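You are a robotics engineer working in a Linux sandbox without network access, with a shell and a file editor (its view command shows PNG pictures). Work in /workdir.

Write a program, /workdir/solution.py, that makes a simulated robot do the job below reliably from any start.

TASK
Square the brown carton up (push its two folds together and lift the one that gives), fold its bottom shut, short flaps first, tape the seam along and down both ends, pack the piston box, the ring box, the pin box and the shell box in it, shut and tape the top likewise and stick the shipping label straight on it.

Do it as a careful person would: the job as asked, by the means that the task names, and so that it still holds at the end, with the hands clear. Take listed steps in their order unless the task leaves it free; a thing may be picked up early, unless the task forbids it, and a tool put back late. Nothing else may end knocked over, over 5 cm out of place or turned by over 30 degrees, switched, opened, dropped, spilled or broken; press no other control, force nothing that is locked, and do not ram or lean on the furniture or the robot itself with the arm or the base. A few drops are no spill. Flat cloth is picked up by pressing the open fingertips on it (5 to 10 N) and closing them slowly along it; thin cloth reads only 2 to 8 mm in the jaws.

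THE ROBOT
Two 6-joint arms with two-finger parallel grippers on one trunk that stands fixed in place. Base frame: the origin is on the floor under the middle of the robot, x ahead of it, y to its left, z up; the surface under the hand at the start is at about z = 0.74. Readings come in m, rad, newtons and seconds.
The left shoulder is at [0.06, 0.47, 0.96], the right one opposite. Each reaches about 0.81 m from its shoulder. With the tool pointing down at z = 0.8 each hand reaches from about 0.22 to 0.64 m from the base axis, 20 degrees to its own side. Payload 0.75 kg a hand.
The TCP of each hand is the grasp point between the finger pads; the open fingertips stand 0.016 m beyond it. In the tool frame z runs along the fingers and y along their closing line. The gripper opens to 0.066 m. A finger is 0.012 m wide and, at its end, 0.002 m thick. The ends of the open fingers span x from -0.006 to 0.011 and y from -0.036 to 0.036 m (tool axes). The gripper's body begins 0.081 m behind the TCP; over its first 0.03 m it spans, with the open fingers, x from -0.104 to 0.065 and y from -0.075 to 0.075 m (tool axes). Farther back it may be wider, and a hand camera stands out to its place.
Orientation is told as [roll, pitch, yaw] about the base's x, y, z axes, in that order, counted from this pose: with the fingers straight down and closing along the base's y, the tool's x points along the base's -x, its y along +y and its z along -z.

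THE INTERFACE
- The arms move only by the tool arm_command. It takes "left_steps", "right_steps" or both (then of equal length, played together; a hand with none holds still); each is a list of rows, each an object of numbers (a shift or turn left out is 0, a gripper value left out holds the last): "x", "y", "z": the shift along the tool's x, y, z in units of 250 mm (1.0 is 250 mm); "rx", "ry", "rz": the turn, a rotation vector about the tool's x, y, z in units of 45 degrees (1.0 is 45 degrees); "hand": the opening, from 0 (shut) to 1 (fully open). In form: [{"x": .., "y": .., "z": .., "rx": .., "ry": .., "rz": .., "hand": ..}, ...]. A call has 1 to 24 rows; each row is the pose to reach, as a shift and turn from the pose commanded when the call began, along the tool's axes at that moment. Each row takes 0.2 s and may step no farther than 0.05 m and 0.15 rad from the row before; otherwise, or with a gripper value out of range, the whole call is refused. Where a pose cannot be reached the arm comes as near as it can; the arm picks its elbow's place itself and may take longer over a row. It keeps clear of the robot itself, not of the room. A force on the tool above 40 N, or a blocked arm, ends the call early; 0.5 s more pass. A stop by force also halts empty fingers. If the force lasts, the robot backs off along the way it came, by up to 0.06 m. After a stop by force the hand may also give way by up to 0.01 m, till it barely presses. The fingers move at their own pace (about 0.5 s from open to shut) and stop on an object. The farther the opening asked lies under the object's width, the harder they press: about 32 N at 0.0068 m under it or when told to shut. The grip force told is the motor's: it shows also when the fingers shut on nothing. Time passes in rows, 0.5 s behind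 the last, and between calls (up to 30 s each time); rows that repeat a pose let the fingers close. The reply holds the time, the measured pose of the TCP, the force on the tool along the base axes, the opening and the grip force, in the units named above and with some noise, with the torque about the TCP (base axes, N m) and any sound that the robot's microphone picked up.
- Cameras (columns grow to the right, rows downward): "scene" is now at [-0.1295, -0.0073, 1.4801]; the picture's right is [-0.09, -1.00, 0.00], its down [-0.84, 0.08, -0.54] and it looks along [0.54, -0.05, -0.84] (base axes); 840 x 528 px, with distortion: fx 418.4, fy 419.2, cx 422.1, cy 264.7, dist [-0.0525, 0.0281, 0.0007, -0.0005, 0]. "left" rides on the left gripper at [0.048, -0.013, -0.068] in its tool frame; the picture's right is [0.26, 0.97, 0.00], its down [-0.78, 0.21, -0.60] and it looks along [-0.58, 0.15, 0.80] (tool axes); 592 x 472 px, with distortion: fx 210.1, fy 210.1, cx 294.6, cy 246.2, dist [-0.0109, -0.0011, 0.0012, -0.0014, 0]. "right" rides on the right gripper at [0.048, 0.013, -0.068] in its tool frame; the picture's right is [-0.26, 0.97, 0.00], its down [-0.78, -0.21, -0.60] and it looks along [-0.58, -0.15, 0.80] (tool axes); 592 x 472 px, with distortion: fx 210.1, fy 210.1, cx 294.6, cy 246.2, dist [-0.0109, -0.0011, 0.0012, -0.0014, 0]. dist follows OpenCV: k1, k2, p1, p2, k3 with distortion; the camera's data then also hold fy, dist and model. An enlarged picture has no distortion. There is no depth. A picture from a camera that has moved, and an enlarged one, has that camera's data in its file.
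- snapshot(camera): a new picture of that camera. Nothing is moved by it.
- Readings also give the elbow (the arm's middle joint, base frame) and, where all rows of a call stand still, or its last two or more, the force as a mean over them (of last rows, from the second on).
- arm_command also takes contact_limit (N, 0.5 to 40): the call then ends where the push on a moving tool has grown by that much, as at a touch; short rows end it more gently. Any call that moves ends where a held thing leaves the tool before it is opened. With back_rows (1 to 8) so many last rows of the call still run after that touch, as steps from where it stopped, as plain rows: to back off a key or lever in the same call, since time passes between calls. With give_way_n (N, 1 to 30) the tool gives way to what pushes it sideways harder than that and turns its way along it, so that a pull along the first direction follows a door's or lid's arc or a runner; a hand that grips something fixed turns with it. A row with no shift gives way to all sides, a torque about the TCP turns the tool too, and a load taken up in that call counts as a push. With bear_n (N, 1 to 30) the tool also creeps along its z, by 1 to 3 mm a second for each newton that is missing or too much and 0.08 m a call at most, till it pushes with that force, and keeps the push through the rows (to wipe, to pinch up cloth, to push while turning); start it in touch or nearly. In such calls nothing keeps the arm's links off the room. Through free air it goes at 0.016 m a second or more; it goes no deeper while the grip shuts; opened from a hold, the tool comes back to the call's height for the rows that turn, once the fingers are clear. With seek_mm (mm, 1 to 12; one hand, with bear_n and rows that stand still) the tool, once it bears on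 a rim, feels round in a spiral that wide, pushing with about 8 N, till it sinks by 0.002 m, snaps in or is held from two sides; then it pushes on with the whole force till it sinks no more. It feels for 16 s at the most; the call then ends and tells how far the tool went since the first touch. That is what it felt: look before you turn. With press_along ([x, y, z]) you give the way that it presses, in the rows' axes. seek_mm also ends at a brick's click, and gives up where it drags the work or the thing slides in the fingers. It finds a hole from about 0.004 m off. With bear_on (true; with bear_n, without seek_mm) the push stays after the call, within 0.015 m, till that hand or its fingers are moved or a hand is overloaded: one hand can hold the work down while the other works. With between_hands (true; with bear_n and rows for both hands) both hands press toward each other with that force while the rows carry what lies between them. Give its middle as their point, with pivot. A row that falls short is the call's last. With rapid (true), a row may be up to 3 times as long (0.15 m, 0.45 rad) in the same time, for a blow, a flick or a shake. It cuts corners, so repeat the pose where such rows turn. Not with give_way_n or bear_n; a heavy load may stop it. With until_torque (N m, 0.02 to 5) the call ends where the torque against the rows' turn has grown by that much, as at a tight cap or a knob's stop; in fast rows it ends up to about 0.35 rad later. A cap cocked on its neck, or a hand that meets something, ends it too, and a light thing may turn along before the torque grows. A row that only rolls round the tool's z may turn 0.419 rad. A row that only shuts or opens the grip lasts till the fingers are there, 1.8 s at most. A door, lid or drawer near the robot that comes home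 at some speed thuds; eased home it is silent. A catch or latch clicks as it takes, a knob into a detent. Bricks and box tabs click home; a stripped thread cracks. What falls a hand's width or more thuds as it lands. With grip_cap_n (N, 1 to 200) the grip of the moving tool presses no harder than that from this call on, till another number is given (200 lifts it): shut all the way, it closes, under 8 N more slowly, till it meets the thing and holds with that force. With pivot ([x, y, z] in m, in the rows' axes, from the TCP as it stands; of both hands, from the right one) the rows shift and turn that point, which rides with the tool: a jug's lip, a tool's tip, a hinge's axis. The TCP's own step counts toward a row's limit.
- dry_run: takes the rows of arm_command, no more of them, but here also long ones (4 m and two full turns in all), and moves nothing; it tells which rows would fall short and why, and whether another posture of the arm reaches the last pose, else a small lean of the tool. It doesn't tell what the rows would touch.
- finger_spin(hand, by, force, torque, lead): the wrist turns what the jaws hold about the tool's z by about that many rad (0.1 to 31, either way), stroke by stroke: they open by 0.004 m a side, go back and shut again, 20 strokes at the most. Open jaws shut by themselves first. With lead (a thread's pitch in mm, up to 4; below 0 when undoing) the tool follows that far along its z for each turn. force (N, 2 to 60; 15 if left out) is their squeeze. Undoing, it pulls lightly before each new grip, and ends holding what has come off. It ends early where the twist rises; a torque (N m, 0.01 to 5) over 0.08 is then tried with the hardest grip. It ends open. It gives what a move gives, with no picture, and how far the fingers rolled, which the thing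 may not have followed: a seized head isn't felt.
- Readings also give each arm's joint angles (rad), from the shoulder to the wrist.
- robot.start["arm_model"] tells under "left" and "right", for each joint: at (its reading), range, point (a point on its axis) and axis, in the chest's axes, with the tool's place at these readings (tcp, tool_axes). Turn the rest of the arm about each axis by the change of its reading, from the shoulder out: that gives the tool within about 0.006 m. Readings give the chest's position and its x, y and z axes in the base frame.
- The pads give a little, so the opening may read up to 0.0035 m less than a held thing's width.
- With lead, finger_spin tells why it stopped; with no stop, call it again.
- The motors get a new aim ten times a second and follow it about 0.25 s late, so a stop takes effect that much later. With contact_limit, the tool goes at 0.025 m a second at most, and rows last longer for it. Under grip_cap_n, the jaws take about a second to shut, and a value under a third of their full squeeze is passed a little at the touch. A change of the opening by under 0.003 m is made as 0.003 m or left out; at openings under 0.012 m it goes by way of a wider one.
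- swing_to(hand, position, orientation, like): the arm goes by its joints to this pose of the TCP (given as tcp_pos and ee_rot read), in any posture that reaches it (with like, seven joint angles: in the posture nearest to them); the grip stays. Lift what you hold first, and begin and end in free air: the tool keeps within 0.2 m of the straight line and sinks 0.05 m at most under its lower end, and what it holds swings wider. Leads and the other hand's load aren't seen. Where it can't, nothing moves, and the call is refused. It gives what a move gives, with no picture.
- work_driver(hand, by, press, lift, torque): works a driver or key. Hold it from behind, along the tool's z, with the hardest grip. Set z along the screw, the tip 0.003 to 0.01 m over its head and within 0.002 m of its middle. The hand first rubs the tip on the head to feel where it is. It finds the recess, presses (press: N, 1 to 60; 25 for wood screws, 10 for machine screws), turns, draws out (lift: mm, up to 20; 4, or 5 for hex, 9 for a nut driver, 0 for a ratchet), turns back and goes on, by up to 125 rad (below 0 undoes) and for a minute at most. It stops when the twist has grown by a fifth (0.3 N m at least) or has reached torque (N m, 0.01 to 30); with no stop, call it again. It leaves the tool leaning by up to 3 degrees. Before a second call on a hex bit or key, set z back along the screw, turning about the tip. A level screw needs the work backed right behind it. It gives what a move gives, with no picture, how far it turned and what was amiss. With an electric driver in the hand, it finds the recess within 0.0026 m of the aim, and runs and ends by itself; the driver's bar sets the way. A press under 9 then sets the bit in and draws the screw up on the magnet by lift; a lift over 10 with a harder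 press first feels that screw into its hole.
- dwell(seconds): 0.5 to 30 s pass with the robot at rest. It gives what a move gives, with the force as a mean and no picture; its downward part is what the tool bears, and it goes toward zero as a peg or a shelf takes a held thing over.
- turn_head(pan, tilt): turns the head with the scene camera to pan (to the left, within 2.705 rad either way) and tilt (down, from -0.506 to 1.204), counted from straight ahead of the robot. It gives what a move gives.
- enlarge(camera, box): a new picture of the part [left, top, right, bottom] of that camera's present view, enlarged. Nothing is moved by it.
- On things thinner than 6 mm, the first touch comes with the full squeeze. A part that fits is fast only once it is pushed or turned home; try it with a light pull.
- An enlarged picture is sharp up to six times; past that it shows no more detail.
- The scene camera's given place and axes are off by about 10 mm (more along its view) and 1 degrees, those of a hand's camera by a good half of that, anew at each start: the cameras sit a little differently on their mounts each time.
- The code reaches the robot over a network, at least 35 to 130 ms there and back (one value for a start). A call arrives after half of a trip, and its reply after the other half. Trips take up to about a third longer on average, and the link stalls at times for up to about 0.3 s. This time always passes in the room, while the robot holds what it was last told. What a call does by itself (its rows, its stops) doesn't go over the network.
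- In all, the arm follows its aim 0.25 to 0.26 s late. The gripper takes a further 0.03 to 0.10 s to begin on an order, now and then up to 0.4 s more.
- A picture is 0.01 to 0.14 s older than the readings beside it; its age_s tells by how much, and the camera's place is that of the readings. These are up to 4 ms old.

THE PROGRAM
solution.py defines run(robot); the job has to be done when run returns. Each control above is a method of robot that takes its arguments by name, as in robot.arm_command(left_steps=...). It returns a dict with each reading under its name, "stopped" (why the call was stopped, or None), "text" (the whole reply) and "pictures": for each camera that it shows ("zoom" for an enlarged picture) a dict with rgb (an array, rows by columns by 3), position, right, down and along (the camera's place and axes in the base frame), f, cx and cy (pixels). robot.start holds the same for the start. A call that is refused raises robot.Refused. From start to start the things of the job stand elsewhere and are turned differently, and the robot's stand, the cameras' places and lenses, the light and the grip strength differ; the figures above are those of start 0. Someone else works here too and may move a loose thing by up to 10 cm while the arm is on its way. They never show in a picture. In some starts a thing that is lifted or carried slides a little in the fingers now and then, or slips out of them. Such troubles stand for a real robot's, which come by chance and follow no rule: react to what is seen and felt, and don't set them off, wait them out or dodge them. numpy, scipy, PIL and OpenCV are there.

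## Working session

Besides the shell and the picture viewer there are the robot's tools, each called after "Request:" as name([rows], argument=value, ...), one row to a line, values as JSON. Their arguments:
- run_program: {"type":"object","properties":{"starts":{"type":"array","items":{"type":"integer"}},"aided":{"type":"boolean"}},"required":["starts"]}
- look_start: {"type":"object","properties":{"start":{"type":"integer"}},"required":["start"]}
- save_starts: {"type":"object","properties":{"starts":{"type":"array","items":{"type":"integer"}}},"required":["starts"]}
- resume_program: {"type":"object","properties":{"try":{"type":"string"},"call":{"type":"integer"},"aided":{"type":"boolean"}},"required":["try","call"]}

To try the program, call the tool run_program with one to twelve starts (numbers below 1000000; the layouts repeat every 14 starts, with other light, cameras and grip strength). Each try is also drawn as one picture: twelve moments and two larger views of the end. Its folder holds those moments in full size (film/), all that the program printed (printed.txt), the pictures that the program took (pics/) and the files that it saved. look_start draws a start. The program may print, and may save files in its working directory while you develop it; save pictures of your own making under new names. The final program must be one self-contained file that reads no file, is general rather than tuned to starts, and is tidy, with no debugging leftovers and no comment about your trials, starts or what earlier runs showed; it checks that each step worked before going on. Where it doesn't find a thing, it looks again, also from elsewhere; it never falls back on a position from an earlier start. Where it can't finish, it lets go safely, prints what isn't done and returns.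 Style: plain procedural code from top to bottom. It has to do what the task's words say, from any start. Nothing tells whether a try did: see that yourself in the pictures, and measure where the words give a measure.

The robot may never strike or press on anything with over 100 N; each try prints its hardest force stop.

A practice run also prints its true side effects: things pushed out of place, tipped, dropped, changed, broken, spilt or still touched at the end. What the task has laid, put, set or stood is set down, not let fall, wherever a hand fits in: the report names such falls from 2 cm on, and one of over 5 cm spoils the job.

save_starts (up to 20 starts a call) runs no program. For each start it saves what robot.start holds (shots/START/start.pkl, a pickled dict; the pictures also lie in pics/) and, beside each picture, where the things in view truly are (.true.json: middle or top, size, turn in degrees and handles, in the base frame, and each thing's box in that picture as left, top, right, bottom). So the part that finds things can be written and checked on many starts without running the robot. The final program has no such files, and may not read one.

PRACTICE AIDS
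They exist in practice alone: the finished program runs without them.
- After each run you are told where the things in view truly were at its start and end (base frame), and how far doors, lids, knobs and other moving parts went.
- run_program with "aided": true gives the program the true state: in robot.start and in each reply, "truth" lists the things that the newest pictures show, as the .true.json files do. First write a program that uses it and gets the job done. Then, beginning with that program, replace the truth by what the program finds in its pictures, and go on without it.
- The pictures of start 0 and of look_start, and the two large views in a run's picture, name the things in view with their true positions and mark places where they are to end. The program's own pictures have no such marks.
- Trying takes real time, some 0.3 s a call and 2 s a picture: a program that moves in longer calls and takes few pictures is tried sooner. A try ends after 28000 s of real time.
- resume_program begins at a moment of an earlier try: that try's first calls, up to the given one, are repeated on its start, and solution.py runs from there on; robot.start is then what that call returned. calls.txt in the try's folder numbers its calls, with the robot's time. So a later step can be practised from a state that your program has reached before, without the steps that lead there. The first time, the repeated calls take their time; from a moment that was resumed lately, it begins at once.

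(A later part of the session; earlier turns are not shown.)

```bash
cd /workdir; cat src/b_vision.py
```

```text
# ---------------------------------------------------------------- seeing

def tints(rgb):
    """Red and blue against green, and brightness, as logarithms counted from the colour of the green mat."""
    c = np.log(cv2.GaussianBlur(rgb.astype(np.float32), (0, 0), 0.6) + 8)
    t = np.dstack([c[..., 0] - c[..., 1], c[..., 2] - c[..., 1], c[..., 1]])
    mat = (np.abs(t[..., 0] + 0.17) < 0.09) & (np.abs(t[..., 1] + 0.1) < 0.12) & (t[..., 2] > 4.2)
    return (t - (np.median(t[mat], axis=0) if mat.sum() > 2000 else (-0.17, -0.1, 4.9))).transpose(2, 0, 1)


def digest(picture, camera):
    """A picture's lens, its camera's true pose and its masks of colours."""
    left, _, right = np.linalg.svd(np.c_[picture['right'], picture['down'], picture['along']])
    given = pose(picture['position'], left @ right)
    arm = measured(camera) @ inv(forward(camera, read_joints(camera))) if camera in HANDS else np.eye(4)
    red, blue, light = tints(picture['rgb'])
    return dict(
        camera=camera, pose=arm @ given @ S['mount'][camera], dist=np.array(picture.get('dist', np.zeros(5)), float),
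        K=np.array([[picture['f'], 0, picture['cx']], [0, picture.get('fy', picture['f']), picture['cy']], [0, 0, 1.0]]),
        foreign=np.maximum(np.hypot(red, blue) / 0.44, np.maximum(-light / 1.1, light / 0.9)),
        mat=(np.abs(red) < 0.08) & (np.abs(blue) < 0.08) & (light > -0.55) & (light < 0.45),
        brown=(red > 0.27) & (red < 0.5) & (blue < -0.1) & (blue > -0.42) & (light > -0.8),
        orange=(red > 0.44) & (red < 0.85) & (blue < -0.42) & (light > -1.0),
        yellow=(red > 0.1) & (red < 0.44) & (blue < -0.48) & (light > -0.4),
        warm=red - blue > 0.45, red=(red > 0.8) & (blue > -0.4), blue=(blue > 0.35) & (red < 0.05), green=(red < -0.28) & (blue < 0),
        white=(np.abs(red - 0.17) < 0.12) & (np.abs(blue - 0.09) < 0.14) & (light > 0.3), dark=light < -0.55)


def look(camera='scene'):
    return digest(call('snapshot', camera=camera)['pictures'][camera], camera)


def look_closely(view, point, radius):
    """An enlarged picture, from the view's camera, of what lies within the radius of a point."""
    centre = pixels(view, [point])[0]
    half = vec(1.3, 1) * max(radius * view['K'][0, 0] / np.linalg.norm(point - view['pose'][:3, 3]), 40)
    box = np.clip([centre - half, centre + half], 0, np.subtract(view['mat'].shape[::-1], 1)).astype(int)
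    if (box[1] - box[0]).min() < 20:
        return view
    return digest(call('enlarge', camera=view['camera'], box=box.ravel().tolist())['pictures']['zoom'], view['camera'])


def search(name, finder, *args):
    """Look for a thing with the head, then with the head turned, then from above with each hand."""
    found = finder(look(), *args)
    for pan in (0.35, -0.35):
        if found is None:
            call('turn_head', pan=pan, tilt=0.9)
            found = finder(look(), *args)
            call('turn_head', pan=0.0, tilt=0.8)
    for hand in HANDS:
        if found is None:
            goto({hand: [pose((0.5, -0.2 * SIDE[hand], 1.08), rot('y', -25) @ DOWN @ rot('z', 180))]})
            found = finder(look(hand), *args)
            park(hand)
    if found is None:
        raise Trouble('the %s is not in sight' % name)
    return found


def pixels(view, points):
    local = apply(inv(view['pose']), points)
    local[:, 2] = np.maximum(local[:, 2], 0.3 * np.linalg.norm(local[:, :2], axis=1) + 1e-6)
    return cv2.projectPoints(local, np.zeros(3), np.zeros(3), view['K'], view['dist'])[0][:, 0]


def rays(view, uv):
    """Unit directions, in the camera's axes, through these pixels."""
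    if not len(uv):
        return np.zeros((0, 3))
    flat = cv2.undistortPoints(np.array(uv, float).reshape(-1, 1, 2), view['K'], view['dist'])[:, 0]
    return np.c_[flat, np.ones(len(flat))] / np.sqrt(1 + (flat ** 2).sum(1))[:, None]


def on_level(view, uv, height):
    """Where these pixels lie if they show something at this height over the table."""
    way, eye = rays(view, uv) @ view['pose'][:3, :3].T, view['pose'][:3, 3]
    return eye + way * ((TABLE + height - eye[2]) / np.minimum(way[:, 2], -0.01))[:, None]


def grown(mask, n):
    return cv2.dilate(mask.astype(np.uint8), np.ones((2 * n + 1, 2 * n + 1), np.uint8)) > 0


def shrunk(mask, n):
    return ~grown(~mask, n)


def coords(mask):
    return np.argwhere(mask)[:, ::-1]


def blobs(mask, least=20):
    """The connected parts of a mask, largest first."""
    _, labels, stats, _ = cv2.connectedComponentsWithStats(mask.astype(np.uint8))
    areas = stats[1:, cv2.CC_STAT_AREA]
    return [labels == i + 1 for i in np.argsort(-areas)[:12] if areas[i] >= least]


def outline(view, mask, count=250):
    """Rays to the border between the mat and the thing that the mask shows."""
    n = 3 if view['K'][0, 0] < 500 else 5
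    wanted = grown(shrunk(view['mat'], 1), n + 1) & grown(mask, n)
    level, points = view['foreign'] - 0.5, []
    for a, b, way in ((level[:, :-1], level[:, 1:], (1, 0)), (level[:-1], level[1:], (0, 1))):
        i, j = np.nonzero((a * b < 0) & wanted[:a.shape[0], :a.shape[1]])
        points.append(np.c_[j, i] + np.outer(a[i, j] / (a[i, j] - b[i, j]), way))
    points = np.vstack(points)
    return rays(view, points[::len(points) // count + 1])


def rim(view, mask, near, count=250):
    """Rays to a mask's border within an area, except where the black fingers or the picture's edge cut it off."""
    hidden = grown(shrunk(view['dark'] & ~mask, 2), 5)
    hidden[:3], hidden[-3:], hidden[:, :3], hidden[:, -3:] = True, True, True, True
    points = coords(mask & ~shrunk(mask, 1) & near & ~hidden)
    return rays(view, points[::len(points) // count + 1])


def filled(mask):
    hull = cv2.convexHull(coords(mask).astype(np.int32))
    return cv2.fillConvexPoly(np.zeros(mask.shape, np.uint8), hull, 1) > 0


def area_of(view, mask, place):
    return mask.sum() * (np.linalg.norm(place - view['pose'][:3, 3]) / view['K'][0, 0]) ** 2


def block(T, low, high):
    return apply(T, list(itertools.product(*zip(low, high))))


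def disc(T, centre, radius, width):
    return apply(T, [(centre[0] + radius * cos(a), centre[1] + radius * sin(a), z)
                     for a in range(0, 360, 15) for z in (-width / 2, width / 2)])


def drawn(view, parts):
    """The mask that these convex parts would fill in a picture."""
    mask = np.zeros(view['mat'].shape, np.uint8)
    for part in parts:
        cv2.fillConvexPoly(mask, cv2.convexHull(np.clip(pixels(view, part), -5000, 5000).round().astype(np.int32)), 1)
    return mask > 0


def agreement(view, mask, parts):
    """How well the parts cover the mask and nothing of the mat, from 0 to 1."""
    model = drawn(view, parts)
    hit = (model & mask).sum()
    return hit / max(1, hit + (mask & ~model).sum() + (model & view['mat']).sum())


def nearest_edges(directions, parts):
    """For each ray, the two corners of the nearest edge in the outline of convex parts given in the camera's axes."""
    facing = axes(np.vstack(parts).mean(0), x=(1, 0, 0))
    least, pairs, first = np.full(len(directions), np.inf), np.zeros((len(directions), 2), int), 0
    for part in parts:
        flat = part @ facing
        a = cv2.convexHull((flat[:, :2] / flat[:, 2:]).astype(np.float32), returnPoints=False)[:, 0]
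        b = np.roll(a, -1)
        normals = np.cross(part[b], part[a])
        outside = directions @ (normals / (np.linalg.norm(normals, axis=1)[:, None] + 1e-12)).T
        better = outside.max(1) < least
        least[better] = outside.max(1)[better]
        pairs[better] = first + np.c_[a, b][outside.argmax(1)[better]]
        first += len(part)
    return pairs


def fit(outlines, model, start, spread, reach=0.03):
    """Fit a model's numbers to outlines. model(numbers) gives convex parts and a camera pose for each outline.

    Returns the numbers and the share of the outlines' points that lie on the model's outline."""
    start, spread = np.array(start, float), np.array(spread, float)

    def misses(x, pairs):
        parts, cameras = model(start + x * spread)
        corners, found = np.vstack(parts), []
        for directions, T, pair in zip(outlines, cameras, pairs):
            local = apply(inv(T), corners)
            normals = np.cross(local[pair[:, 1]], local[pair[:, 0]])
            found.append((normals * directions).sum(1) / (np.linalg.norm(normals, axis=1) + 1e-12)
                         * np.linalg.norm(local.mean(0)))
        return np.concatenate(found)

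    x = np.zeros(len(start))
    for scale in np.geomspace(reach, 0.001, 4 + int(2.5 * np.log(reach / 0.001))):
        parts, cameras = model(start + x * spread)
        pairs = [nearest_edges(directions, [apply(inv(T), part) for part in parts])
                 for directions, T in zip(outlines, cameras)]
        miss = misses(x, pairs)
        weight = 1 / (1 + (miss / scale / 2) ** 2) / max(0.003, scale)
        slope = np.array([(misses(x + d, pairs) - miss) * weight / 1e-3 for d in 1e-3 * np.eye(len(x))]).T
        x -= np.linalg.solve(slope.T @ slope + np.eye(len(x)), slope.T @ (miss * weight) + x)
    return start + x * spread, np.mean(np.abs(misses(x, pairs)) < 0.0025)


def best_fit(view, mask, model, starts, spread, reach=0.02):
    """Fit parts to one picture from several starts. Returns the best numbers and their quality from 0 to 1."""
    directions = outline(view, mask)
    if len(directions) < 25:
        return None, 0.0
    best = (None, 0.0)
    for start in starts:
        numbers, share = fit([directions], lambda x: (model(x), [view['pose']]), start, spread, reach)
        quality = share * agreement(view, mask, model(numbers))
        if quality > best[1]:
            best = (numbers, quality)
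        if quality > 0.8:
            break
    return best


def centred(view, mask, model, start, height):
    """The start numbers, shifted in x and y so that the model's silhouette has the mask's middle."""
    start = np.array(start, float)
    middle = on_level(view, [coords(mask).mean(0)], height)[0]
    start[:2] += (middle - np.vstack(model(start)).mean(0))[:2]
    own = coords(drawn(view, model(start)))
    if len(own):
        start[:2] += (middle - on_level(view, [own.mean(0)], height)[0])[:2]
    return start


def on_mat(point):
    """How far inside the border of the bench's mat a point lies."""
    return cv2.pointPolygonTest(S['mat'], (float(point[0]), float(point[1])), True)


# ---------------------------------------------------------------- the things

LENGTH, WIDTH, CARD, FLAP = 0.21, 0.15, 0.0037, 0.0762
LONG_WALL, SHORT_WALL = 0.101, 0.094
ON_FLAPS, ON_BOTTOM = LONG_WALL + FLAP, LONG_WALL + CARD
BOXES = {'piston box': ('blue', (0.054, 0.054, 0.052)), 'ring box': ('red', (0.056, 0.056, 0.020)),
         'pin box': ('green', (0.056, 0.028, 0.024)), 'shell box': ('yellow', (0.050, 0.040, 0.028))}
ROLLER = vec(0.235, -0.0335, 0)
ROLL, ROLL_RADIUS, GUN_HEIGHT = vec(0.125, 0.0245, 0), 0.055, 0.029
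LYING_SPREAD = (0.03, 0.03, 0.0005, 0.002, 0.002, 0.2)
LABEL_SIZE, FEEDER_HEIGHT = (0.114, 0.076), 0.075


def carton_parts(T, shear=90, upper=(0, 0, 0, 0), lower=(0, 0, 0, 0)):
    """Walls and flaps of the carton. T is the middle of the tube, z along it; the flaps' angles count inward."""
    side = WIDTH * vec(cos(shear), sin(shear), 0)
    hinges = [vec(x * LENGTH / 2, 0, 0) + y * side / 2 for x, y in ((-1, -1), (1, -1), (1, 1), (-1, 1))]
    parts = []
    for k in range(4):
        length, half = ((LENGTH, LONG_WALL / 2), (WIDTH, SHORT_WALL / 2))[k % 2]
        wall = T @ pose(hinges[k], axes((0, 0, 1), x=hinges[(k + 1) % 4] - hinges[k]))
        parts.append(block(wall, (-0.001, -CARD, -half), (length + 0.001, 0, half)))
        for way, angle in ((1, upper[k]), (-1, lower[k])):
            hinge = wall @ pose((0, 0, way * half), rot('x', -way * angle))
            parts.append(block(hinge, (0.0027, -CARD, 0), (length - 0.0027, 0, way * FLAP)))
    return parts


def lying(x, y, yaw, shear):
    """The middle of the tube when it lies on the long wall whose middle is at x, y."""
    return spot(x, y, yaw, CARD) @ pose(R=rot('x', 90)) @ pose(WIDTH / 2 * vec(cos(shear), sin(shear), 0))


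def flat_parts(x):
    return carton_parts(lying(*x[:3], 2), 2)


def carton_mask(view):
    """The largest patch of card over the mat, with the tape on it, or None."""
    brown, either = shrunk(view['brown'], 1), shrunk(view['brown'] | view['orange'], 1)
    for patch in blobs(grown(either, 4), 1500):
        cards = blobs(patch & brown, patch.sum() // 40)
        if cards:
            mask = filled(np.any(cards, axis=0)) & either
            middle = on_level(view, [coords(mask).mean(0)], 0.05)[0]
            if on_mat(middle) > 0 and area_of(view, mask, middle) > 0.012:
                return mask
    return None


def carton_view(view):
    """An enlarged picture of the carton and its mask in that, or None."""
    mask = carton_mask(view)
    if mask is not None:
        view = look_closely(view, on_level(view, [coords(mask).mean(0)], 0.05)[0], 0.24)
        mask = carton_mask(view)
    return view, mask


def find_flat(view):
    """Where the flat carton lies: x, y and yaw of its lowest wall. The slits show which way round it is."""
    view, mask = carton_view(view)
    if mask is None:
        return None
    corners = cv2.boxPoints(cv2.minAreaRect(on_level(view, coords(mask)[::7], 0.01)[:, :2].astype(np.float32)))
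    yaw = heading(max(corners[1] - corners[0], corners[2] - corners[1], key=np.linalg.norm))
    best = (0.0, None)
    for turn in (yaw, yaw + 180):
        x, quality = best_fit(view, mask, flat_parts, [centred(view, mask, flat_parts, (0, 0, wrap(turn)), 0.01)],
                              (0.05, 0.05, 10))
        if quality > 0.6:
            slits = drawn(view, [block(spot(*x), (0.042, s * 0.06, 0.012), (0.048, s * 0.12, 0.012)) for s in (-1, 1)])
            score = quality + (slits & view['dark']).sum() / max(1, slits.sum())
            if score > best[0]:
                best = (score, x)
    return best[1]


def find_lying(view):
    """Where the opened tube lies: x, y and yaw of its lowest wall, and the angle of its corners."""
    view, mask = carton_view(view)
    if mask is None:
        return None

    def model(x):
        return carton_parts(lying(*x), x[3])

    starts = [centred(view, mask, model, (0, 0, yaw, shear), 0.05) for yaw in (-90, -60, -120) for shear in (85, 45)]
    x, quality = best_fit(view, mask, model, starts, (0.05, 0.05, 15, 25), 0.04)
    return x if quality > 0.6 else None


def find_standing(view, H, flaps, C):
    """The standing carton's frame, the angles of its upper flaps and that of its corners, from guesses at them."""
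    view, mask = carton_view(view)
    if mask is None:
        return None

    def model(x):
        return carton_parts(spot(*x[:3], H - LONG_WALL / 2), x[3], x[4:], [0 if H == ON_FLAPS else 90] * 4)

    guess = np.r_[C[:2, 3], heading(C[:3, 0]), 90, flaps]
    starts = [guess] + [centred(view, mask, model, guess + turn * np.eye(8)[2], H / 2) for turn in (0, 30, -30, 60, -60, 90)]
    x, quality = best_fit(view, mask, model, starts, (0.05, 0.05, 15, 10, 12, 8, 12, 8), 0.03)
    DEV['quality'] = quality
    return (spot(*x[:3]), x[4:], x[3]) if quality > 0.55 else None


def box_patches(view, name):
    """Patches of this box's colour with the white labels on them, and their places."""
    colour, size = BOXES[name]
    pixel = (view['pose'][2, 3] - TABLE) / view['K'][0, 0]
    join = int(0.004 / pixel) + 1
    labels = cv2.connectedComponents(view['white'].astype(np.uint8))[1]
    for patch in blobs(grown(view[colour], join)):
        white = np.isin(labels, labels[patch & view['white']])
        if white.any():
            mask = filled(patch & view[colour] | white) & ~view['mat']
            place = on_level(view, [coords(mask).mean(0)], size[2] / 2)[0]
            if on_mat(place) > -0.03 and 0.0005 < area_of(view, mask, place) < 0.012:
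                yield mask, place


def fit_box(view, name, around, radius):
    """The box near this place as a solid, whichever face it lies on, or None."""
    size = np.array(BOXES[name][1])
    for mask, place in box_patches(view, name):
        if np.linalg.norm((place - around)[:2]) < radius:
            best = (0.35, None)
            for half in (size / 2, size[[0, 2, 1]] / 2, size[[1, 2, 0]] / 2):
                x, quality = best_fit(view, mask, lambda x: [block(spot(*x, half[2]), -half, half)],
                                      [(*place[:2], yaw) for yaw in range(0, 180, 30)], (0.03, 0.03, 60), 0.008)
                if quality > best[0] + (0.1 if best[1] else 0):
                    best = (quality, (spot(*x, half[2]), half))
                if best[0] > 0.7:
                    break
            if best[1]:
                return best[1]
    return None


def find_box(view, name):
    for _, place in box_patches(view, name):
        solid = fit_box(look_closely(view, place, 0.07), name, place, 0.04)
        if solid:
            return solid
    return None


def gun_parts(G):
    """The handle, the roll, the roller and the tape between the two."""
    strip = apply(G, [(x, y, z) for x, y in ((0.166, 0.061), (0.244, -0.0255), (0.243, -0.0265)) for z in (-0.024, 0.024)])
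    return [block(G, (-0.06, -0.01, -0.015), (0.06, 0.01, 0.015)), disc(G, ROLL, ROLL_RADIUS, 0.048),
            disc(G, ROLLER, 0.012, 0.048), strip]


def gun_solids(G):
    return [(G, vec(0.06, 0.01, 0.015)), (G @ pose(ROLL), vec(0.055, 0.055, 0.026)),
            (G @ pose((0.21, -0.02, 0)), vec(0.04, 0.03, 0.026))]


def fit_gun(view, G, spread, reach=0.02):
    """The gun's pose from its outline in a picture, starting at G; None if they don't agree."""
    size = reach * view['K'][0, 0] / np.linalg.norm(apply(G, ROLL) - view['pose'][:3, 3])
    solid = shrunk(grown(shrunk(view['warm'], 1), 3), 2)
    directions = rim(view, solid, grown(drawn(view, gun_parts(G)), int(size)))
    if len(directions) < 40:
        return None
    x, share = fit([directions], lambda x: (gun_parts(G @ nudge(x)), [view['pose']]), np.zeros(6), spread, reach)
    DEV['share'] = share
    return G @ nudge(x) if share > 0.55 else None


def find_gun(view):
    """The pose of the tape gun that lies on the bench: first from its roll and its handle, then from its outline."""
    for patch in blobs(grown(shrunk(view['orange'], 1), 2), 100):
        place = on_level(view, [coords(patch).mean(0)], 0.04)[0]
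        if on_mat(place) > 0 and area_of(view, patch, place) > 0.004:
            closer = look_closely(view, place, 0.19)
            rolls = blobs(grown(shrunk(closer['orange'] | closer['red'], 10), 10) & closer['orange'], 300)
            roll = filled(rolls[0]) if rolls else closer['red']
            for handle in blobs(closer['red'] & ~grown(roll, 2), 300):
                centre, grasp = on_level(closer, [coords(roll).mean(0), coords(handle).mean(0)], GUN_HEIGHT)
                if abs(np.linalg.norm(centre - grasp) - np.linalg.norm(ROLL)) < 0.03:
                    G = spot(*centre[:2], heading(centre - grasp) - heading(ROLL), GUN_HEIGHT) @ pose(-ROLL)
                    G = fit_gun(closer, G, LYING_SPREAD, 0.012)
                    if G is not None:
                        return G
    return None


def white_sheets(view):
    """White patches with their print filled in and without thin glints that touch them."""
    borders = cv2.findContours(view['white'].astype(np.uint8), cv2.RETR_EXTERNAL, cv2.CHAIN_APPROX_SIMPLE)[0]
    solid = cv2.drawContours(np.zeros(view['white'].shape, np.uint8), borders, -1, 1, -1) > 0
    n = int(view['K'][0, 0] / 400) + 1
    return blobs(grown(shrunk(solid, n), n + 1) & solid, 150)


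def label_at(view, height):
    """The pose of a white sheet of the label's size at this height, with x along it and away from the robot."""
    for patch in white_sheets(view):
        centre, size, angle = cv2.minAreaRect(on_level(view, coords(patch), height)[:, :2].astype(np.float32))
        if on_mat(centre) > 0 and np.abs(np.subtract(sorted(size)[::-1], LABEL_SIZE)).max() < 0.014:
            return spot(*centre, wrap(angle + 90 * (size[0] < size[1]), 180), height)
    return None


def find_label(view):
    """The pose of the label on its feeder."""
    L = label_at(view, FEEDER_HEIGHT)
    return None if L is None else label_at(look_closely(view, L[:3, 3], 0.1), FEEDER_HEIGHT)


def feeder_solids(L):
    return [(L @ pose((0.026, 0, -FEEDER_HEIGHT / 2)), vec(0.06, 0.06, FEEDER_HEIGHT / 2)), (L, vec(0.057, 0.038, 0.002))]


# ---------------------------------------------------------------- calibration

def viewpoints(hand, target, count):
    """Postures, as unlike as can be, from which the hand's camera looks at the target, in a short order."""
    options = []
    for bearing, tilt, roll, distance, wrist in itertools.product(
            range(0, 360, 45), (10, 30, 50), range(0, 360, 45), (0.19, 0.25), (1, -1)):
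        R = rot('z', heading(target - shoulder(hand)) + bearing) @ rot('y', -tilt) @ DOWN @ rot('z', roll)
        T = pose(target - R[:, 2] * distance, R)
        q = solve(hand, T, wrist)
        if q is not None and np.abs(JOINT_RANGE - q[:, None]).min() > 0.2 and abs(q[4]) > 0.3 and T[2, 3] > 0.89 \
                and np.all(q > JOINT_RANGE[:, 0]) and np.all(q < JOINT_RANGE[:, 1]) and clearance([T], OPEN) > 0.04:
            options.append(q)
    if len(options) < count:
        raise Trouble('the carton lies too far from the %s arm' % hand)
    weighted, picked = np.array(options) * (3, 2, 2, 1, 1.5, 0.5), [0]
    while len(picked) < count:
        picked.append(np.linalg.norm(weighted[:, None] - weighted[picked], axis=2).min(1).argmax())
    order = [S['q'][hand]]
    while picked:
        nearest = min(picked, key=lambda i: np.abs(options[i] - order[-1]).max())
        picked.remove(nearest)
        order.append(options[nearest])
    return order[1:]


def find_mat():
    view = look()
    points = on_level(view, coords(blobs(shrunk(view['mat'], 1))[0]), 0)
    S['mat'] = cv2.convexHull(points[:, :2].astype(np.float32))


def calibrate():
    """Find the joints' offsets and the cameras' true mounts from many views of the flat carton."""
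    before = search('carton', find_flat)
    target = apply(spot(*before), (WIDTH / 2, 0, 0))
    shots = []
    for hand in HANDS:
        for q in viewpoints(hand, target, 8):
            swing({hand: route(hand, q)}, grips={hand: OPEN})
            call('dwell', seconds=0.5)
            view = look(hand)
            shots.append((hand, joints(hand), inv(measured(hand)) @ view['pose'],
                          outline(view, grown(shrunk(view['brown'], 2), 2))))
        park(hand)
    if np.abs((search('carton', find_flat) - before) / (0.003, 0.003, 0.7)).max() > 1:
        raise Trouble('the carton was moved')
    view, mask = carton_view(look())

    def model(x):
        arms = dict(zip(HANDS, x[9:].reshape(2, 12)))
        return flat_parts(x), [view['pose'] @ nudge(x[3:9])] + [
            forward(hand, q + arms[hand][:6]) @ mount @ nudge(arms[hand][6:]) for hand, q, mount, _ in shots]

    spread = [0.05, 0.05, 10] + [0.012] * 3 + [0.017] * 3 + 2 * ([0.025] * 5 + [0.05] + [0.005] * 3 + [0.01] * 3)
    x, share = fit([outline(view, mask)] + [shot[3] for shot in shots], model,
                   np.r_[before, np.zeros(30)], spread, 0.05)
    if share < 0.7:
        raise Trouble('the views of the carton do not agree')
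    S['mount']['scene'] = S['mount']['scene'] @ nudge(x[3:9])
    for hand, arm in zip(HANDS, x[9:].reshape(2, 12)):
        S['offset'][hand] = S['offset'][hand] + arm[:6]
        S['mount'][hand] = S['mount'][hand] @ nudge(arm[6:])
        S['q'][hand] = S['q'][hand] + arm[:6]
        S['aim'][hand] = forward(hand, S['q'][hand])
    find_mat()


def wake(robot):
    S.update(robot=robot, now=robot.start, heard='', sent={}, aim={}, q={}, load=dict.fromkeys(HANDS, NO_LOAD),
             way=dict.fromkeys(HANDS, np.zeros(6)), offset=dict.fromkeys(HANDS, np.zeros(6)),
             mount=dict.fromkeys(HANDS + ('scene',), np.eye(4)), things={})
    halted()
    call('turn_head', pan=0.0, tilt=0.8)
    for hand in HANDS:
        anchor(hand)
    park()
    find_mat()
```

```bash
cd /workdir; cat src/c_paths.py src/d_steps.py | head -c 29500
```

```text
# ---------------------------------------------------------------- the hands' paths
# C is the carton's frame on the table: x along it, toward the right hand's end. H is the height of its rim.

END = LENGTH / 2 + CARD
FOLDING = (10, 25, 40, 55, 70, 80, 90)
SPREADING = (14, -10, -35, -60, -85, -105, -125)


def tip_at(point, R):
    """The pose with the middle of the fingertips at this point."""
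    return pose(point - R @ (0.004, 0, TIP), R)


def dragging_path(hand, A, B, roll):
    """Shut fingers come down on the flat carton at A, take it along to B and rise."""
    across = blend(A, B, 0.5)[1, :3] * -SIDE[hand]
    local = vec(WIDTH / 2, 0, 0.009) + across * 0.1
    R = rot('z', 50 * SIDE[hand]) @ rot('y', -25) @ DOWN @ rot('z', roll)
    path = [tip_at(apply(blend(A, B, t), local), R) for t in np.linspace(0, 1, 7)]
    return [raised(path[0], 0.07)] + path + [raised(path[-1], 0.07)]


def opening_paths(F):
    """Both hands come down at the folds, push them together, and the right one raises its fold in an arc.

    Each path lists: above, down, five steps of pushing, six of raising, four of bending over, four of leaving."""
    chisel = rot('y', -45) @ rot('z', 90) @ DOWN
    wedge = rot('y', 45) @ rot('z', 180) @ DOWN
    left = [(-0.014, 0.09), (-0.014, 0.0014)] + [(-0.002, 0.0014)] * 11 + [(-0.04, 0.005), (-0.1, 0.05)] + [(-0.12, 0.12)] * 6
    right = [(0.165, 0.09), (0.165, 0.0064)] + [(0.152, z) for z in (0.0064, 0.0064, 0.012, 0.022, 0.034)]
    arc = [(30, 0.138), (45, 0.14), (60, 0.14), (75, 0.14), (90, 0.14), (105, 0.14), (115, 0.13), (120, 0.13),
           (130, 0.13), (140, 0.13), (120, 0.14), (100, 0.14), (80, 0.16), (65, 0.2)]
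    right += [(r * cos(a), 0.005 + r * sin(a)) for a, r in arc]
    return {'left': [F @ at_tip((x - LENGTH / 2, 0, z), chisel) for x, z in left],
            'right': [F @ at_tip((x + LENGTH / 2, 0, z), wedge) for x, z in right]}


def end_hold(hand, B, tilt, gap, roll):
    """Both fingertips at the hand's end wall. B is the middle of the walls, with y along the fingertips' line."""
    inward = vec(-SIDE[hand], 0, 0)
    R = rot('y', -SIDE[hand] * tilt) @ axes(inward, x=(0, 0, -1)) @ rot('z', roll)
    return B @ tip_at(-inward * (END + gap + 0.005 * abs(sin(tilt))), R)


def carry_path(hand, keys, roll):
    """Come down beside the end wall, hold it through the keys (pose, tilt), let go and rise."""
    (first, tilt), (last, last_tilt) = keys[0], keys[-1]
    before, after = end_hold(hand, first, tilt, 0.028, roll), end_hold(hand, last, last_tilt, 0.028, roll)
    held = [end_hold(hand, B, angle, -0.002, roll) for B, angle in keys]
    return [raised(before, 0.07), before] + held + [after, raised(after, 0.07)]


def sliding(A, B, H):
    return [(raised(blend(A, B, t), H - 0.04), 64) for t in np.linspace(0, 1, 7)]


def standing_up(A, B):
    """From lying at A to standing at B on the flaps that point away from the robot."""
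    keys = []
    for t in np.linspace(0, 1, 10):
        height = (ON_FLAPS - LONG_WALL / 2) * sin(90 * t) + (WIDTH / 2 + CARD) * cos(90 * t) + 0.015 * min(1, 4 * t)
        keys.append((raised(blend(A, B, t), height) @ pose(R=rot('x', 90 - 90 * t)) @ pose((0, 0.018, 0)), 35))
    return keys + [(raised(keys[-1][0], -0.016), 35)]


def turning_over(A, B, way):
    """From standing on the flaps at A, rolling over in the air, to standing on the bottom at B."""
    start, end = ON_FLAPS - LONG_WALL / 2, ON_BOTTOM - LONG_WALL / 2
    keys = [(raised(A, start), 35), (raised(B, start + 0.035), 35)]
    keys += [(raised(B, start + 0.035) @ pose(R=rot('x', way * a)), 35 * cos(a)) for a in range(15, 181, 15)]
    return keys + [(raised(B, end + height) @ pose(R=rot('x', 180)), -35) for height in (0.02, -0.003)]


def straddle(hand, C, outside, z, roll):
    """The fingers across the hand's end wall, their middle so far outside of it."""
    s = SIDE[hand]
    R = rot('y', s * 10) @ axes((0, 0, -1), y=(1, 0, 0)) @ rot('z', roll)
    return C @ tip_at(vec(s * (LENGTH / 2 + outside), 0, z), R)


def short_flap_path(hand, C, H, roll):
    """The inner finger of the open hand lays the short flap over, then both fingers straddle flap and wall."""
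    inner = [(0.035, 0.12), (0.035, 0.06), (0.01, 0.06), (-0.02, 0.055), (-0.043, 0.035), (-0.05, 0.012), (-0.047, -0.025),
             (-0.034, -0.042)]
    return [straddle(hand, C, u + OPEN / 2, H - 0.003 + z, roll) for u, z in inner]


def flap_point(side, H, angle, radius, outside):
    """A point beside the long flap on the side of +y (1) or -y (-1) that has turned inward by the angle."""
    return vec(0, side * (WIDTH / 2 - radius * sin(angle) + outside * cos(angle)),
               H + radius * cos(angle) + outside * sin(angle))


def from_side(side, slope, skew=0):
    """The tool pointing across the carton from that side, so many degrees downward and turned toward its +x."""
    return rot('z', side * skew) @ axes((0, -side * cos(slope), -sin(slope)), x=(0, -side * sin(slope), cos(slope)))


def long_flap_path(hand, C, H, start, skew, roll):
    """Shut fingers come down outside the hand's long flap, get behind it and follow it round until it is flat."""
    side, path = -SIDE[hand], []
    steps = [(start, 0.09), (start, 0.06), (0.6 * start, 0.06), (0.2 * start, 0.06)] + [(a, 0.06 - a / 5000) for a in FOLDING]
    for angle, radius in steps:
        R = from_side(1, 35, skew) if hand == 'left' else from_side(-1, 55, skew * np.clip((70 - angle) / 110, 0, 1))
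        path.append(C @ tip_at(flap_point(side, H, angle, radius, 0.008) - (0.02, 0, 0), R @ rot('z', roll)))
    return [shifted(path[0], C[:3, :3] @ (0, side * 0.01, 0.05))] + path


def presser(C, y, z, skew):
    """The left fingers, shut and lying low, with their tips at this place on top of the carton."""
    return C @ tip_at(vec(-0.02, y, z + 0.005), from_side(1, 27, skew))


def spreading_path(hand, C, H, side, roll):
    """A fingertip draws the long flap on that side outward and bends it down."""
    path = []
    for angle in SPREADING:
        R = rot('x', 8 * (side < 0)) @ rot('y', SIDE[hand] * 33) @ axes((0, 0, -1), y=(0, 1, 0)) @ rot('z', roll)
        path.append(C @ tip_at(flap_point(side, H, angle, 0.06, -0.002), R))
    return [raised(path[0], 0.06)] + path


def gun_hold(droop):
    """The tool in the gun's frame: on the handle's front, the gun's nose hanging down by the angle."""
    return pose((0.038, 0, 0.002), rot('y', -droop) @ rot('z', 180) @ DOWN)


def rolling_gun(C, x, z, pitch, normal):
    """The gun's pose with its roller touching this place in the seam's plane, pointing along the pitch."""
    R = axes((0, -1, 0), x=(cos(pitch), 0, sin(pitch)))
    return C @ pose(vec(x + 0.012 * cos(normal), 0, z + 0.012 * sin(normal)) - R @ ROLLER, R)


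def tape_course(H):
    """The roller's way over the carton in four legs: x, z, the gun's pitch, the face's normal and the push."""
    top, pitch = H + 0.002, 210 if H == ON_FLAPS else 220
    up = [(END + 0.022, H - 0.058, pitch, 0, 0)] + [(END, H - z, pitch, 0, 5.5) for z in (0.058, 0.04, 0.02, 0, -0.012, -0.024)]
    up += [(0.097, top, 240, 90, 2), (0.097, top, 265, 90, 7), (0.08, top, 270, 90, 7), (0.06, top, 270, 90, 7)]
    along = [(x, top, 275, 90, 7) for x in (0.02, -0.02, -0.06, -0.09)] + [(-0.1, top, 290, 90, 6), (-0.1, top, 305, 90, 2)]
    down = [(-END - 0.012, top, 320, 135, 0), (-END - 0.003, H - 0.008, 325, 180, 0), (-END, H - 0.01, 325, 180, 4)]
    down += [(-END, H - z, 325, 180, 5.5) for z in (0.02, 0.04, 0.062)]
    off = [(-END - 0.004, H - 0.05, 322, 180, 0), (-END - 0.012, H, 310, 180, 0), (-END - 0.012, H + 0.075, 290, 180, 0)]
    return up, along, down, off


# ---------------------------------------------------------------- planning the bench

ROLLS = (0, 180)
SKEWS = (0, 20, 35, 48, 56)


def obstacles(*without):
    return [solid for name, solids in S['things'].items() if name not in without for solid in solids]


def corners(solid):
    return apply(solid[0], list(itertools.product(*[(-half, 0, half) for half in solid[1]])))


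def gap_between(solid, others):
    return min([1.0] + [min(distance_to(corners(solid), other), distance_to(corners(other), solid)) for other in others])


def flat_solid(F):
    return F @ pose((WIDTH / 2, 0, 0)), vec((LENGTH + WIDTH) / 2, LONG_WALL / 2 + FLAP, 0.012)


def standing_solid(C, H):
    return raised(C, H / 2), vec(END, WIDTH / 2 + CARD, H / 2)


def best_path(hand, paths, width=OPEN, solids=None):
    solids = obstacles() if solids is None else solids
    return choose(paths, lambda path: margin(hand, path, width, solids))


def holding_paths(keys):
    return {hand: best_path(hand, [carry_path(hand, keys, roll) for roll in ROLLS]) for hand in HANDS}


def seam_margin(C, H, start, skew, solids):
    path = long_flap_path('left', C, H, start, skew, 0) + [presser(C, y, H, skew) for y in (-0.016, 0.05)]
    return margin('left', path, 0, solids)


def taping_margins(C):
    """How comfortably each thing can be done that shuts and tapes a carton at C, from below 0 to 1."""
    solids = obstacles(*BOXES)
    yield (min(on_mat(p) for p in corners(standing_solid(C, 0))) + 0.03) / 0.015
    yield gap_between((C @ pose((0.21, 0, 0.1)), vec(0.11, 0.026, 0.1)), S['things']['feeder']) / 0.025
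    yield gap_between(standing_solid(C, ON_FLAPS), solids) / 0.06
    for H, start in ((ON_FLAPS, -15), (ON_BOTTOM, -80)):
        course = [rolling_gun(shifted(C, (0, 0.008, 0)), *step[:4]) for leg in tape_course(H) for step in leg]
        for droop in (56, 44):
            yield margin('right', [G @ gun_hold(droop) for G in course], 0.02, S['things']['feeder'])
        yield max(seam_margin(shifted(C, (0, -0.008, 0)), H, start, skew, solids) for skew in SKEWS[:-1])
        for hand in HANDS:
            yield max(margin(hand, carry_path(hand, sliding(C, C, H)[:1], roll), OPEN, solids) for roll in ROLLS)


def taping_margin(C):
    least = 1.0
    for value in taping_margins(C):
        least = min(least, value)
        if least <= 0:
            break
    return least


def see_gun():
    G = search('tape gun', find_gun)
    S['things']['gun'] = gun_solids(G)
    return G


def see_label():
    L = search('shipping label', find_label)
    S['things']['feeder'] = feeder_solids(L)
    return L


def survey():
    S['gun home'] = see_gun()
    see_label()
    for name in BOXES:
        see_box(name)


def plan_bench(F):
    """Choose where the carton is opened, where it is turned and packed, and where it is taped."""
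    front = 0.5 - on_mat((0.5, -0.1))
    places = [spot(x, y, yaw) for x in np.arange(0.32, 0.43, 0.02) for y in np.arange(-0.22, 0, 0.02)
              for yaw in range(-28, -61, -4)]
    places.sort(key=lambda C: abs(C[0, 3] - 0.34) + abs(C[1, 3] + 0.09) + abs(heading(C[:3, 0]) + 40) / 300)
    S['taping'] = choose(places, taping_margin)
    S['packing'] = spot(max(0.38, front + 0.1), 0.02, -90)
    places = [spot(x, y, -90) for x in max(0.38, front + 0.115) + vec(0, 0.025) for y in (0.02, -0.02, 0.06, 0.1, 0.14)]
    places.sort(key=lambda A: abs(A[1, 3] - 0.02) + 0.3 * np.linalg.norm(A[:2, 3] - F[:2, 3]))
    S['opening'] = choose(places, lambda A: min(
        gap_between(flat_solid(A), obstacles(*BOXES)) / 0.04,
        clearance(opening_paths(A)['right'], OPEN, obstacles(*BOXES)) / 0.012, 1.0))


def work_zones(F):
    """Where no box may stand while the carton is handled."""
    sweep = [flat_solid(blend(F, S['opening'], t)) for t in np.linspace(0, 1, 5)]
    return [(T, half + 0.025) for T, half in sweep] + [
        (S['opening'] @ pose((0.05, 0, 0)), vec(0.33, 0.06, 0.1)), (S['packing'], vec(0.14, 0.17, 0.1)),
        (S['packing'], vec(0.33, 0.05, 0.1)), (S['taping'] @ pose((0.09, 0, 0)), vec(0.26, 0.14, 0.1))]


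# ---------------------------------------------------------------- steps that are common

def settle(hand, T):
    """Come to a pose in spite of the joints' friction. Returns the shift that the aim needed."""
    for _ in range(3):
        miss = T[:3, 3] - measured(hand)[:3, 3]
        if np.linalg.norm(miss) > 0.002:
            move({hand: shifted(S['aim'][hand], np.clip(miss, -0.01, 0.01))}, 0.05)
    return S['aim'][hand][:3, 3] - T[:3, 3]


def advance(goals, speed, grips=None, **options):
    stopped = move(goals, speed, grips, **options)
    if stopped:
        raise Trouble('the arms were stopped: %s' % stopped)


def pushing(hand, T, force):
    return pressing(hand, T, force, apply(T, (0, 0, TIP)))


def opening_of(hand):
    return S['now'][hand + '_opening']


def moved(A, B, distance=0.004, degrees=3):
    return np.linalg.norm(A[:2, 3] - B[:2, 3]) > distance or abs(wrap(heading(A[:3, 0]) - heading(B[:3, 0]), 180)) > degrees


def withdraw():
    """Lift the hands clear of whatever they are at, open and park them."""
    for hand in HANDS:
        S['load'][hand] = NO_LOAD
        if np.abs(S['q'][hand][:3] - PARKED).max() > 0.05:
            T = measured(hand)
            outward = shifted(T, -0.025 * T[:3, 2])
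            for path in ([outward, raised(outward, 0.1)], [raised(T, 0.1)], [outward]):
                if best_posture(hand, [T] + path)[1] > 0:
                    move({hand: path}, 0.08)
                    break
    park()


def persist(step, *args, tries=3):
    """Do a step, and do it again from a fresh look if it did not work."""
    for left in reversed(range(tries)):
        try:
            return step(*args)
        except Trouble as trouble:
            print('%s: %s' % (step.__name__.replace('_', ' '), trouble))
            withdraw()
            if not left:
                raise
    return None


# ---------------------------------------------------------------- boxes

def box_hold(half, tilt, turn):
    """A tool pose in a box's frame, near its top and tilted about the closing line."""
    tips = max(half[2] - max(0.014, 0.7 * half[2]), 0.004 + 0.009 * abs(sin(tilt)) - half[2])
    return pose((0, 0, tips + TIP * cos(tilt)), rot('z', turn) @ rot('y', tilt) @ DOWN) @ pose((-0.004, 0, 0))


def box_holds(half, tilts):
    """Holds of a box from its four sides, each with the width between the jaws."""
    return [(box_hold(half, tilt, turn), 2 * half[int(turn % 180 == 0)]) for tilt in tilts for turn in (0, 90, 180, 270)]


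def aloft(hand, T):
    """A pose over T and higher than the carton, leaning toward the shoulder if it is far from that."""
    way = (T[:3, 3] - shoulder(hand)) * (1, 1, 0)
    lean = np.interp(np.linalg.norm(way), (0.4, 0.6), (0, 25)) * max(0, -T[2, 2]) ** 4
    return pose((*T[:2, 3], TABLE + 0.25), rot(np.cross(way, (0, 0, 1)), lean) @ T[:3, :3])


def from_above(hand, T):
    return [aloft(hand, T), raised(T, 0.1), T]


def see_box(name):
    S['things'][name] = [search(name, find_box, name)]
    return S['things'][name][0]


def pick_box(hand, name, hold, width):
    """Look at the box from just above, grip it and lift it."""
    B, half = S['things'][name][0]
    goto({hand: from_above(hand, B @ hold)}, {hand: OPEN})
    for height in (0.1, 0.045):
        advance({hand: raised(B @ hold, height)}, 0.15)
        seen = fit_box(look(hand), name, B[:3, 3], 0.03)
        if seen is None or abs(seen[1][2] - half[2]) > 0.001:
            raise Trouble('the %s is no longer where it was' % name)
        turn = wrap(heading(seen[0][:3, 0]) - heading(B[:3, 0]), 90 if abs(half[0] - half[1]) < 0.001 else 180)
        B = pose(seen[0][:3, 3], rot('z', turn) @ B[:3, :3])
        if abs(turn) > 20:
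            raise Trouble('the %s was turned' % name)
    path, above = from_above(hand, B @ hold), raised(B @ hold, 0.045)
    advance({hand: above}, 0.06)
    advance({hand: shifted(path[-1], settle(hand, above))}, 0.05)
    settle(hand, path[-1])
    squeeze({hand: 0})
    if abs(opening_of(hand) + 0.0015 - width) > 0.004:
        squeeze({hand: OPEN})
        raise Trouble('the grip missed the %s' % name)
    S['load'][hand] = (0.1, np.zeros(3))
    S['put back'] = (put_box, hand, name, path, width)
    advance({hand: path[-2::-1]}, 0.12)


def put_box(hand, name, path, width):
    """Carry the held box to the path's first pose, lower it along the rest, let go and rise."""
    def check_held():
        if opening_of(hand) < width - 0.006:
            S['put back'] = None
            raise Trouble('the %s slipped out' % name)

    check_held()
    goto({hand: path})
    check_held()
    above = raised(path[-1], 0.02)
    advance({hand: path[1:-1] + [raised(path[-1], 0.06), above]}, 0.08)
    check_held()
    move({hand: shifted(path[-1], settle(hand, above))}, 0.025, contact_limit=15)
    S['load'][hand], S['put back'] = NO_LOAD, None
    squeeze({hand: width + 0.007})
    advance({hand: [raised(S['aim'][hand], 0.03)] + path[-2:0:-1]}, 0.08)


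def left_reach(point):
    return np.linalg.norm(point[:2] - shoulder('left')[:2])


def free_spots(name, zones, taken):
    """Places for a box, the best first: out of the work zones and near the left hand, else merely vacant."""
    others = obstacles(name)
    spots = []
    for x, y in itertools.product(np.arange(0.27, 0.66, 0.02), np.arange(-0.1, 0.6, 0.02)):
        point = vec(x, y, TABLE)
        if on_mat(point) > 0.045 and min(distance_to([point], solid) for solid in others + taken) > 0.06:
            aside = min([1.0] + [distance_to([point], zone) for zone in zones]) > 0.045 and left_reach(point) < 0.67
            spots.append((np.hypot(x - 0.38, y - 0.38) + (0 if aside else 1), x, y))
    return [place[1:] for place in sorted(spots)]


def shifting_plan(name, zones, taken):
    """A hand, a hold, its width and a pose that bring the box to the best spot that can be reached."""
    B, half = S['things'][name][0]
    solids, spots, best = obstacles(name), free_spots(name, zones, taken), None
    for hand in HANDS:
        for hold, width in box_holds(half, (0, 15, -15, 30, -30, 45, -45, 57, -57)):
            if margin(hand, from_above(hand, B @ hold), OPEN, solids) > 0.4:
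                for rank, (x, y) in enumerate(spots[:None if best is None else best[0]]):
                    lean = heading(vec(x, y, 0) - shoulder(hand)) - heading(hold[:3, 2] + 0.01 * hold[:3, 0])
                    targets = [spot(x, y, lean + turn, half[2]) for turn in (0, 45, -45)]
                    targets = [T for T in targets if solve(hand, raised(T @ hold, 0.1), 1) is not None
                               and margin(hand, from_above(hand, T @ hold), OPEN, solids) > 0.6]
                    if targets:
                        best = (rank, hand, hold, width, targets[0])
                        break
    if best is None:
        raise Trouble('no hand can fetch the %s' % name)
    return best[1:]


def shift_box(name, zones, taken):
    see_box(name)
    hand, hold, width, target = shifting_plan(name, zones, taken)
    pick_box(hand, name, hold, width)
    path = from_above(hand, target @ hold)
    put_box(hand, name, path, width)
    advance({hand: path[0]}, 0.15)
    park(hand)
    see_box(name)


def in_the_way(name, zones):
    solid = S['things'][name][0]
    return gap_between(solid, zones) < 0 or left_reach(solid[0][:3, 3]) > 0.68


def clear_bench(F):
    """Move the boxes out of the work zones, to where the left hand can take them later."""
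    zones = work_zones(F)
    for _ in range(10):
        names = [name for name in BOXES if in_the_way(name, zones)]
        if not names:
            return
        nearest = min(names, key=lambda name: left_reach(S['things'][name][0][0][:3, 3]))
        persist(shift_box, nearest, zones, [flat_solid(F)])
    raise Trouble('there is no room for the boxes')


# ---------------------------------------------------------------- erecting the carton

def see_flat():
    return spot(*search('flat carton', find_flat))


def check_place(finder, where):
    """With the hands about to touch the carton, make sure that it is still where it was seen."""
    now = finder(look())
    if now is not None and moved(spot(*now[:3]), where, 0.008, 4):
        raise Trouble('the carton was moved')


def place_flat():
    """Draw the flat carton to where it is opened."""
    for _ in range(5):
        F = see_flat()
        if not moved(F, S['opening'], 0.02, 6) and F[1, 0] < 0:
            return
        goal = blend(F, S['opening'], min(1.0, 1.0 / np.linalg.norm(turn_between(F, S['opening']))))
        paths = {hand: best_path(hand, [dragging_path(hand, F, goal, roll) for roll in (0, 180, 90, 270)], 0) for hand in HANDS}
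        goto(paths, dict.fromkeys(HANDS, 0))
        check_place(find_flat, F)
        advance({hand: raised(paths[hand][1], 0.01) for hand in HANDS}, 0.1)
        advance({hand: [pushing(hand, T, vec(0, 0, -8)) for T in paths[hand][1:-1]] for hand in HANDS}, 0.06)
        advance({hand: paths[hand][-1] for hand in HANDS}, 0.1)
        park()
    raise Trouble('the flat carton does not follow the fingers')


def square_up():
    """Push the folds together, raise the one that gives and bend the tube past square so that it stays open."""
    place_flat()
    F = see_flat()
    paths = opening_paths(F)
    goto(paths, {'left': 0, 'right': OPEN})
    check_place(find_flat, F)
    advance({hand: raised(paths[hand][1], 0.02) for hand in HANDS}, 0.1)
    advance({hand: raised(paths[hand][1], -0.004) for hand in HANDS}, 0.04)
    for hand in HANDS:
        level = measured(hand)[2, 3] - paths[hand][1][2, 3]
        paths[hand] = [raised(T, level) for T in paths[hand]]
        for k, push in enumerate((0, 0, 8, 18, 20, 22, 22, 12, 8, 6, 4, 3, 2) if hand == 'left' else (0, 0, 8, 18, 20, 22, 22)):
            paths[hand][k] = pushing(hand, paths[hand][k], -SIDE[hand] * push * F[:3, 0] - (0, 0, 2))
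    advance({hand: paths[hand][2:7] for hand in HANDS}, 0.03)
    advance({hand: paths[hand][7:17] for hand in HANDS}, 0.06)
    advance({hand: paths[hand][17:] for hand in HANDS}, 0.12)
    park()
    if search('opened carton', find_lying)[3] < 68:
        raise Trouble('the carton did not stay open')


def carry(paths, force):
    """Hold the carton between the hands with this force along their paths."""
    held = {hand: [] for hand in HANDS}
    for left, right in zip(paths['left'][2:-2], paths['right'][2:-2]):
        for hand, T in zip(HANDS, (left, right)):
            held[hand].append(pushing(hand, T, -SIDE[hand] * force * unit(right[:3, 3] - left[:3, 3])))
    advance({hand: paths[hand][1] for hand in HANDS}, 0.1)
    advance({hand: held[hand][0] for hand in HANDS}, 0.04)
    advance({hand: held[hand][1:-1] for hand in HANDS}, 0.07, turn=0.4)
    advance({hand: [held[hand][-1], paths[hand][-2]] for hand in HANDS}, 0.04)
    advance({hand: paths[hand][-1] for hand in HANDS}, 0.1)
    park()


def stand_up():
    x, y, yaw, shear = search('opened carton', find_lying)
    A = spot(x, y, yaw) @ pose((WIDTH / 2 * cos(shear), 0, 0))
    paths = holding_paths(standing_up(A, S['packing']))
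    goto(paths, dict.fromkeys(HANDS, 0.06))
    check_place(find_lying, spot(x, y, yaw))
    carry(paths, 5)
    see_standing(ON_FLAPS, (0, 0, 0, 0), S['packing'])


def see_standing(H, flaps, expected):
    """The frame of the standing carton, turned by half a turn if need be so that x points to the right."""
    C, angles, S['shear'] = search('standing carton', find_standing, H, flaps, expected)
    if C[:2, 0] @ (0.4, -1) < 0:
        C, angles = C @ pose(R=rot('z', 180)), np.roll(angles, 2)
    S['carton'], S['flaps'] = C, angles
    return C


def check_standing(H, flaps, C):
    now = find_standing(look(), H, flaps, C)
    if now is not None and moved(now[0], C, 0.008, 4):
        raise Trouble('the carton was moved')


def slide(H, flaps, goal):
    """Slide the standing carton to a place between both hands."""
    for _ in range(3):
        C = see_standing(H, flaps, S['carton'])
        if not moved(C, goal, 0.015, 4) and abs(S['shear'] - 90) < 5:
            return C
        paths = holding_paths(sliding(C, goal, H))
        goto(paths, dict.fromkeys(HANDS, 0.06))
        check_standing(H, flaps, C)
        carry(paths, 5 if H == ON_FLAPS else 11)
        S['carton'] = goal
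    raise Trouble('the carton does not come to its place')


def fold_short_flaps(H, flaps):
    """Lay both short flaps over and pinch each against its wall, so that it stays down."""
    C = see_standing(H, flaps, S['carton'])
    paths = {hand: best_path(hand, [short_flap_path(hand, C, H, roll) for roll in ROLLS]) for hand in HANDS}
    goto(paths, dict.fromkeys(HANDS, OPEN))
    check_standing(H, flaps, C)
    advance({hand: paths[hand][1:] for hand in HANDS}, 0.06)
    squeeze(dict.fromkeys(HANDS, 0.014))
    call('dwell', seconds=2)
    pinched = all(opening_of(hand) < 0.02 for hand in HANDS)
    squeeze(dict.fromkeys(HANDS, OPEN))
    advance({hand: [paths[hand][-2], raised(paths[hand][-2], 0.12)] for hand in HANDS}, 0.06)
    park()
    if not pinched:
        raise Trouble('a short flap was not pinched')
```

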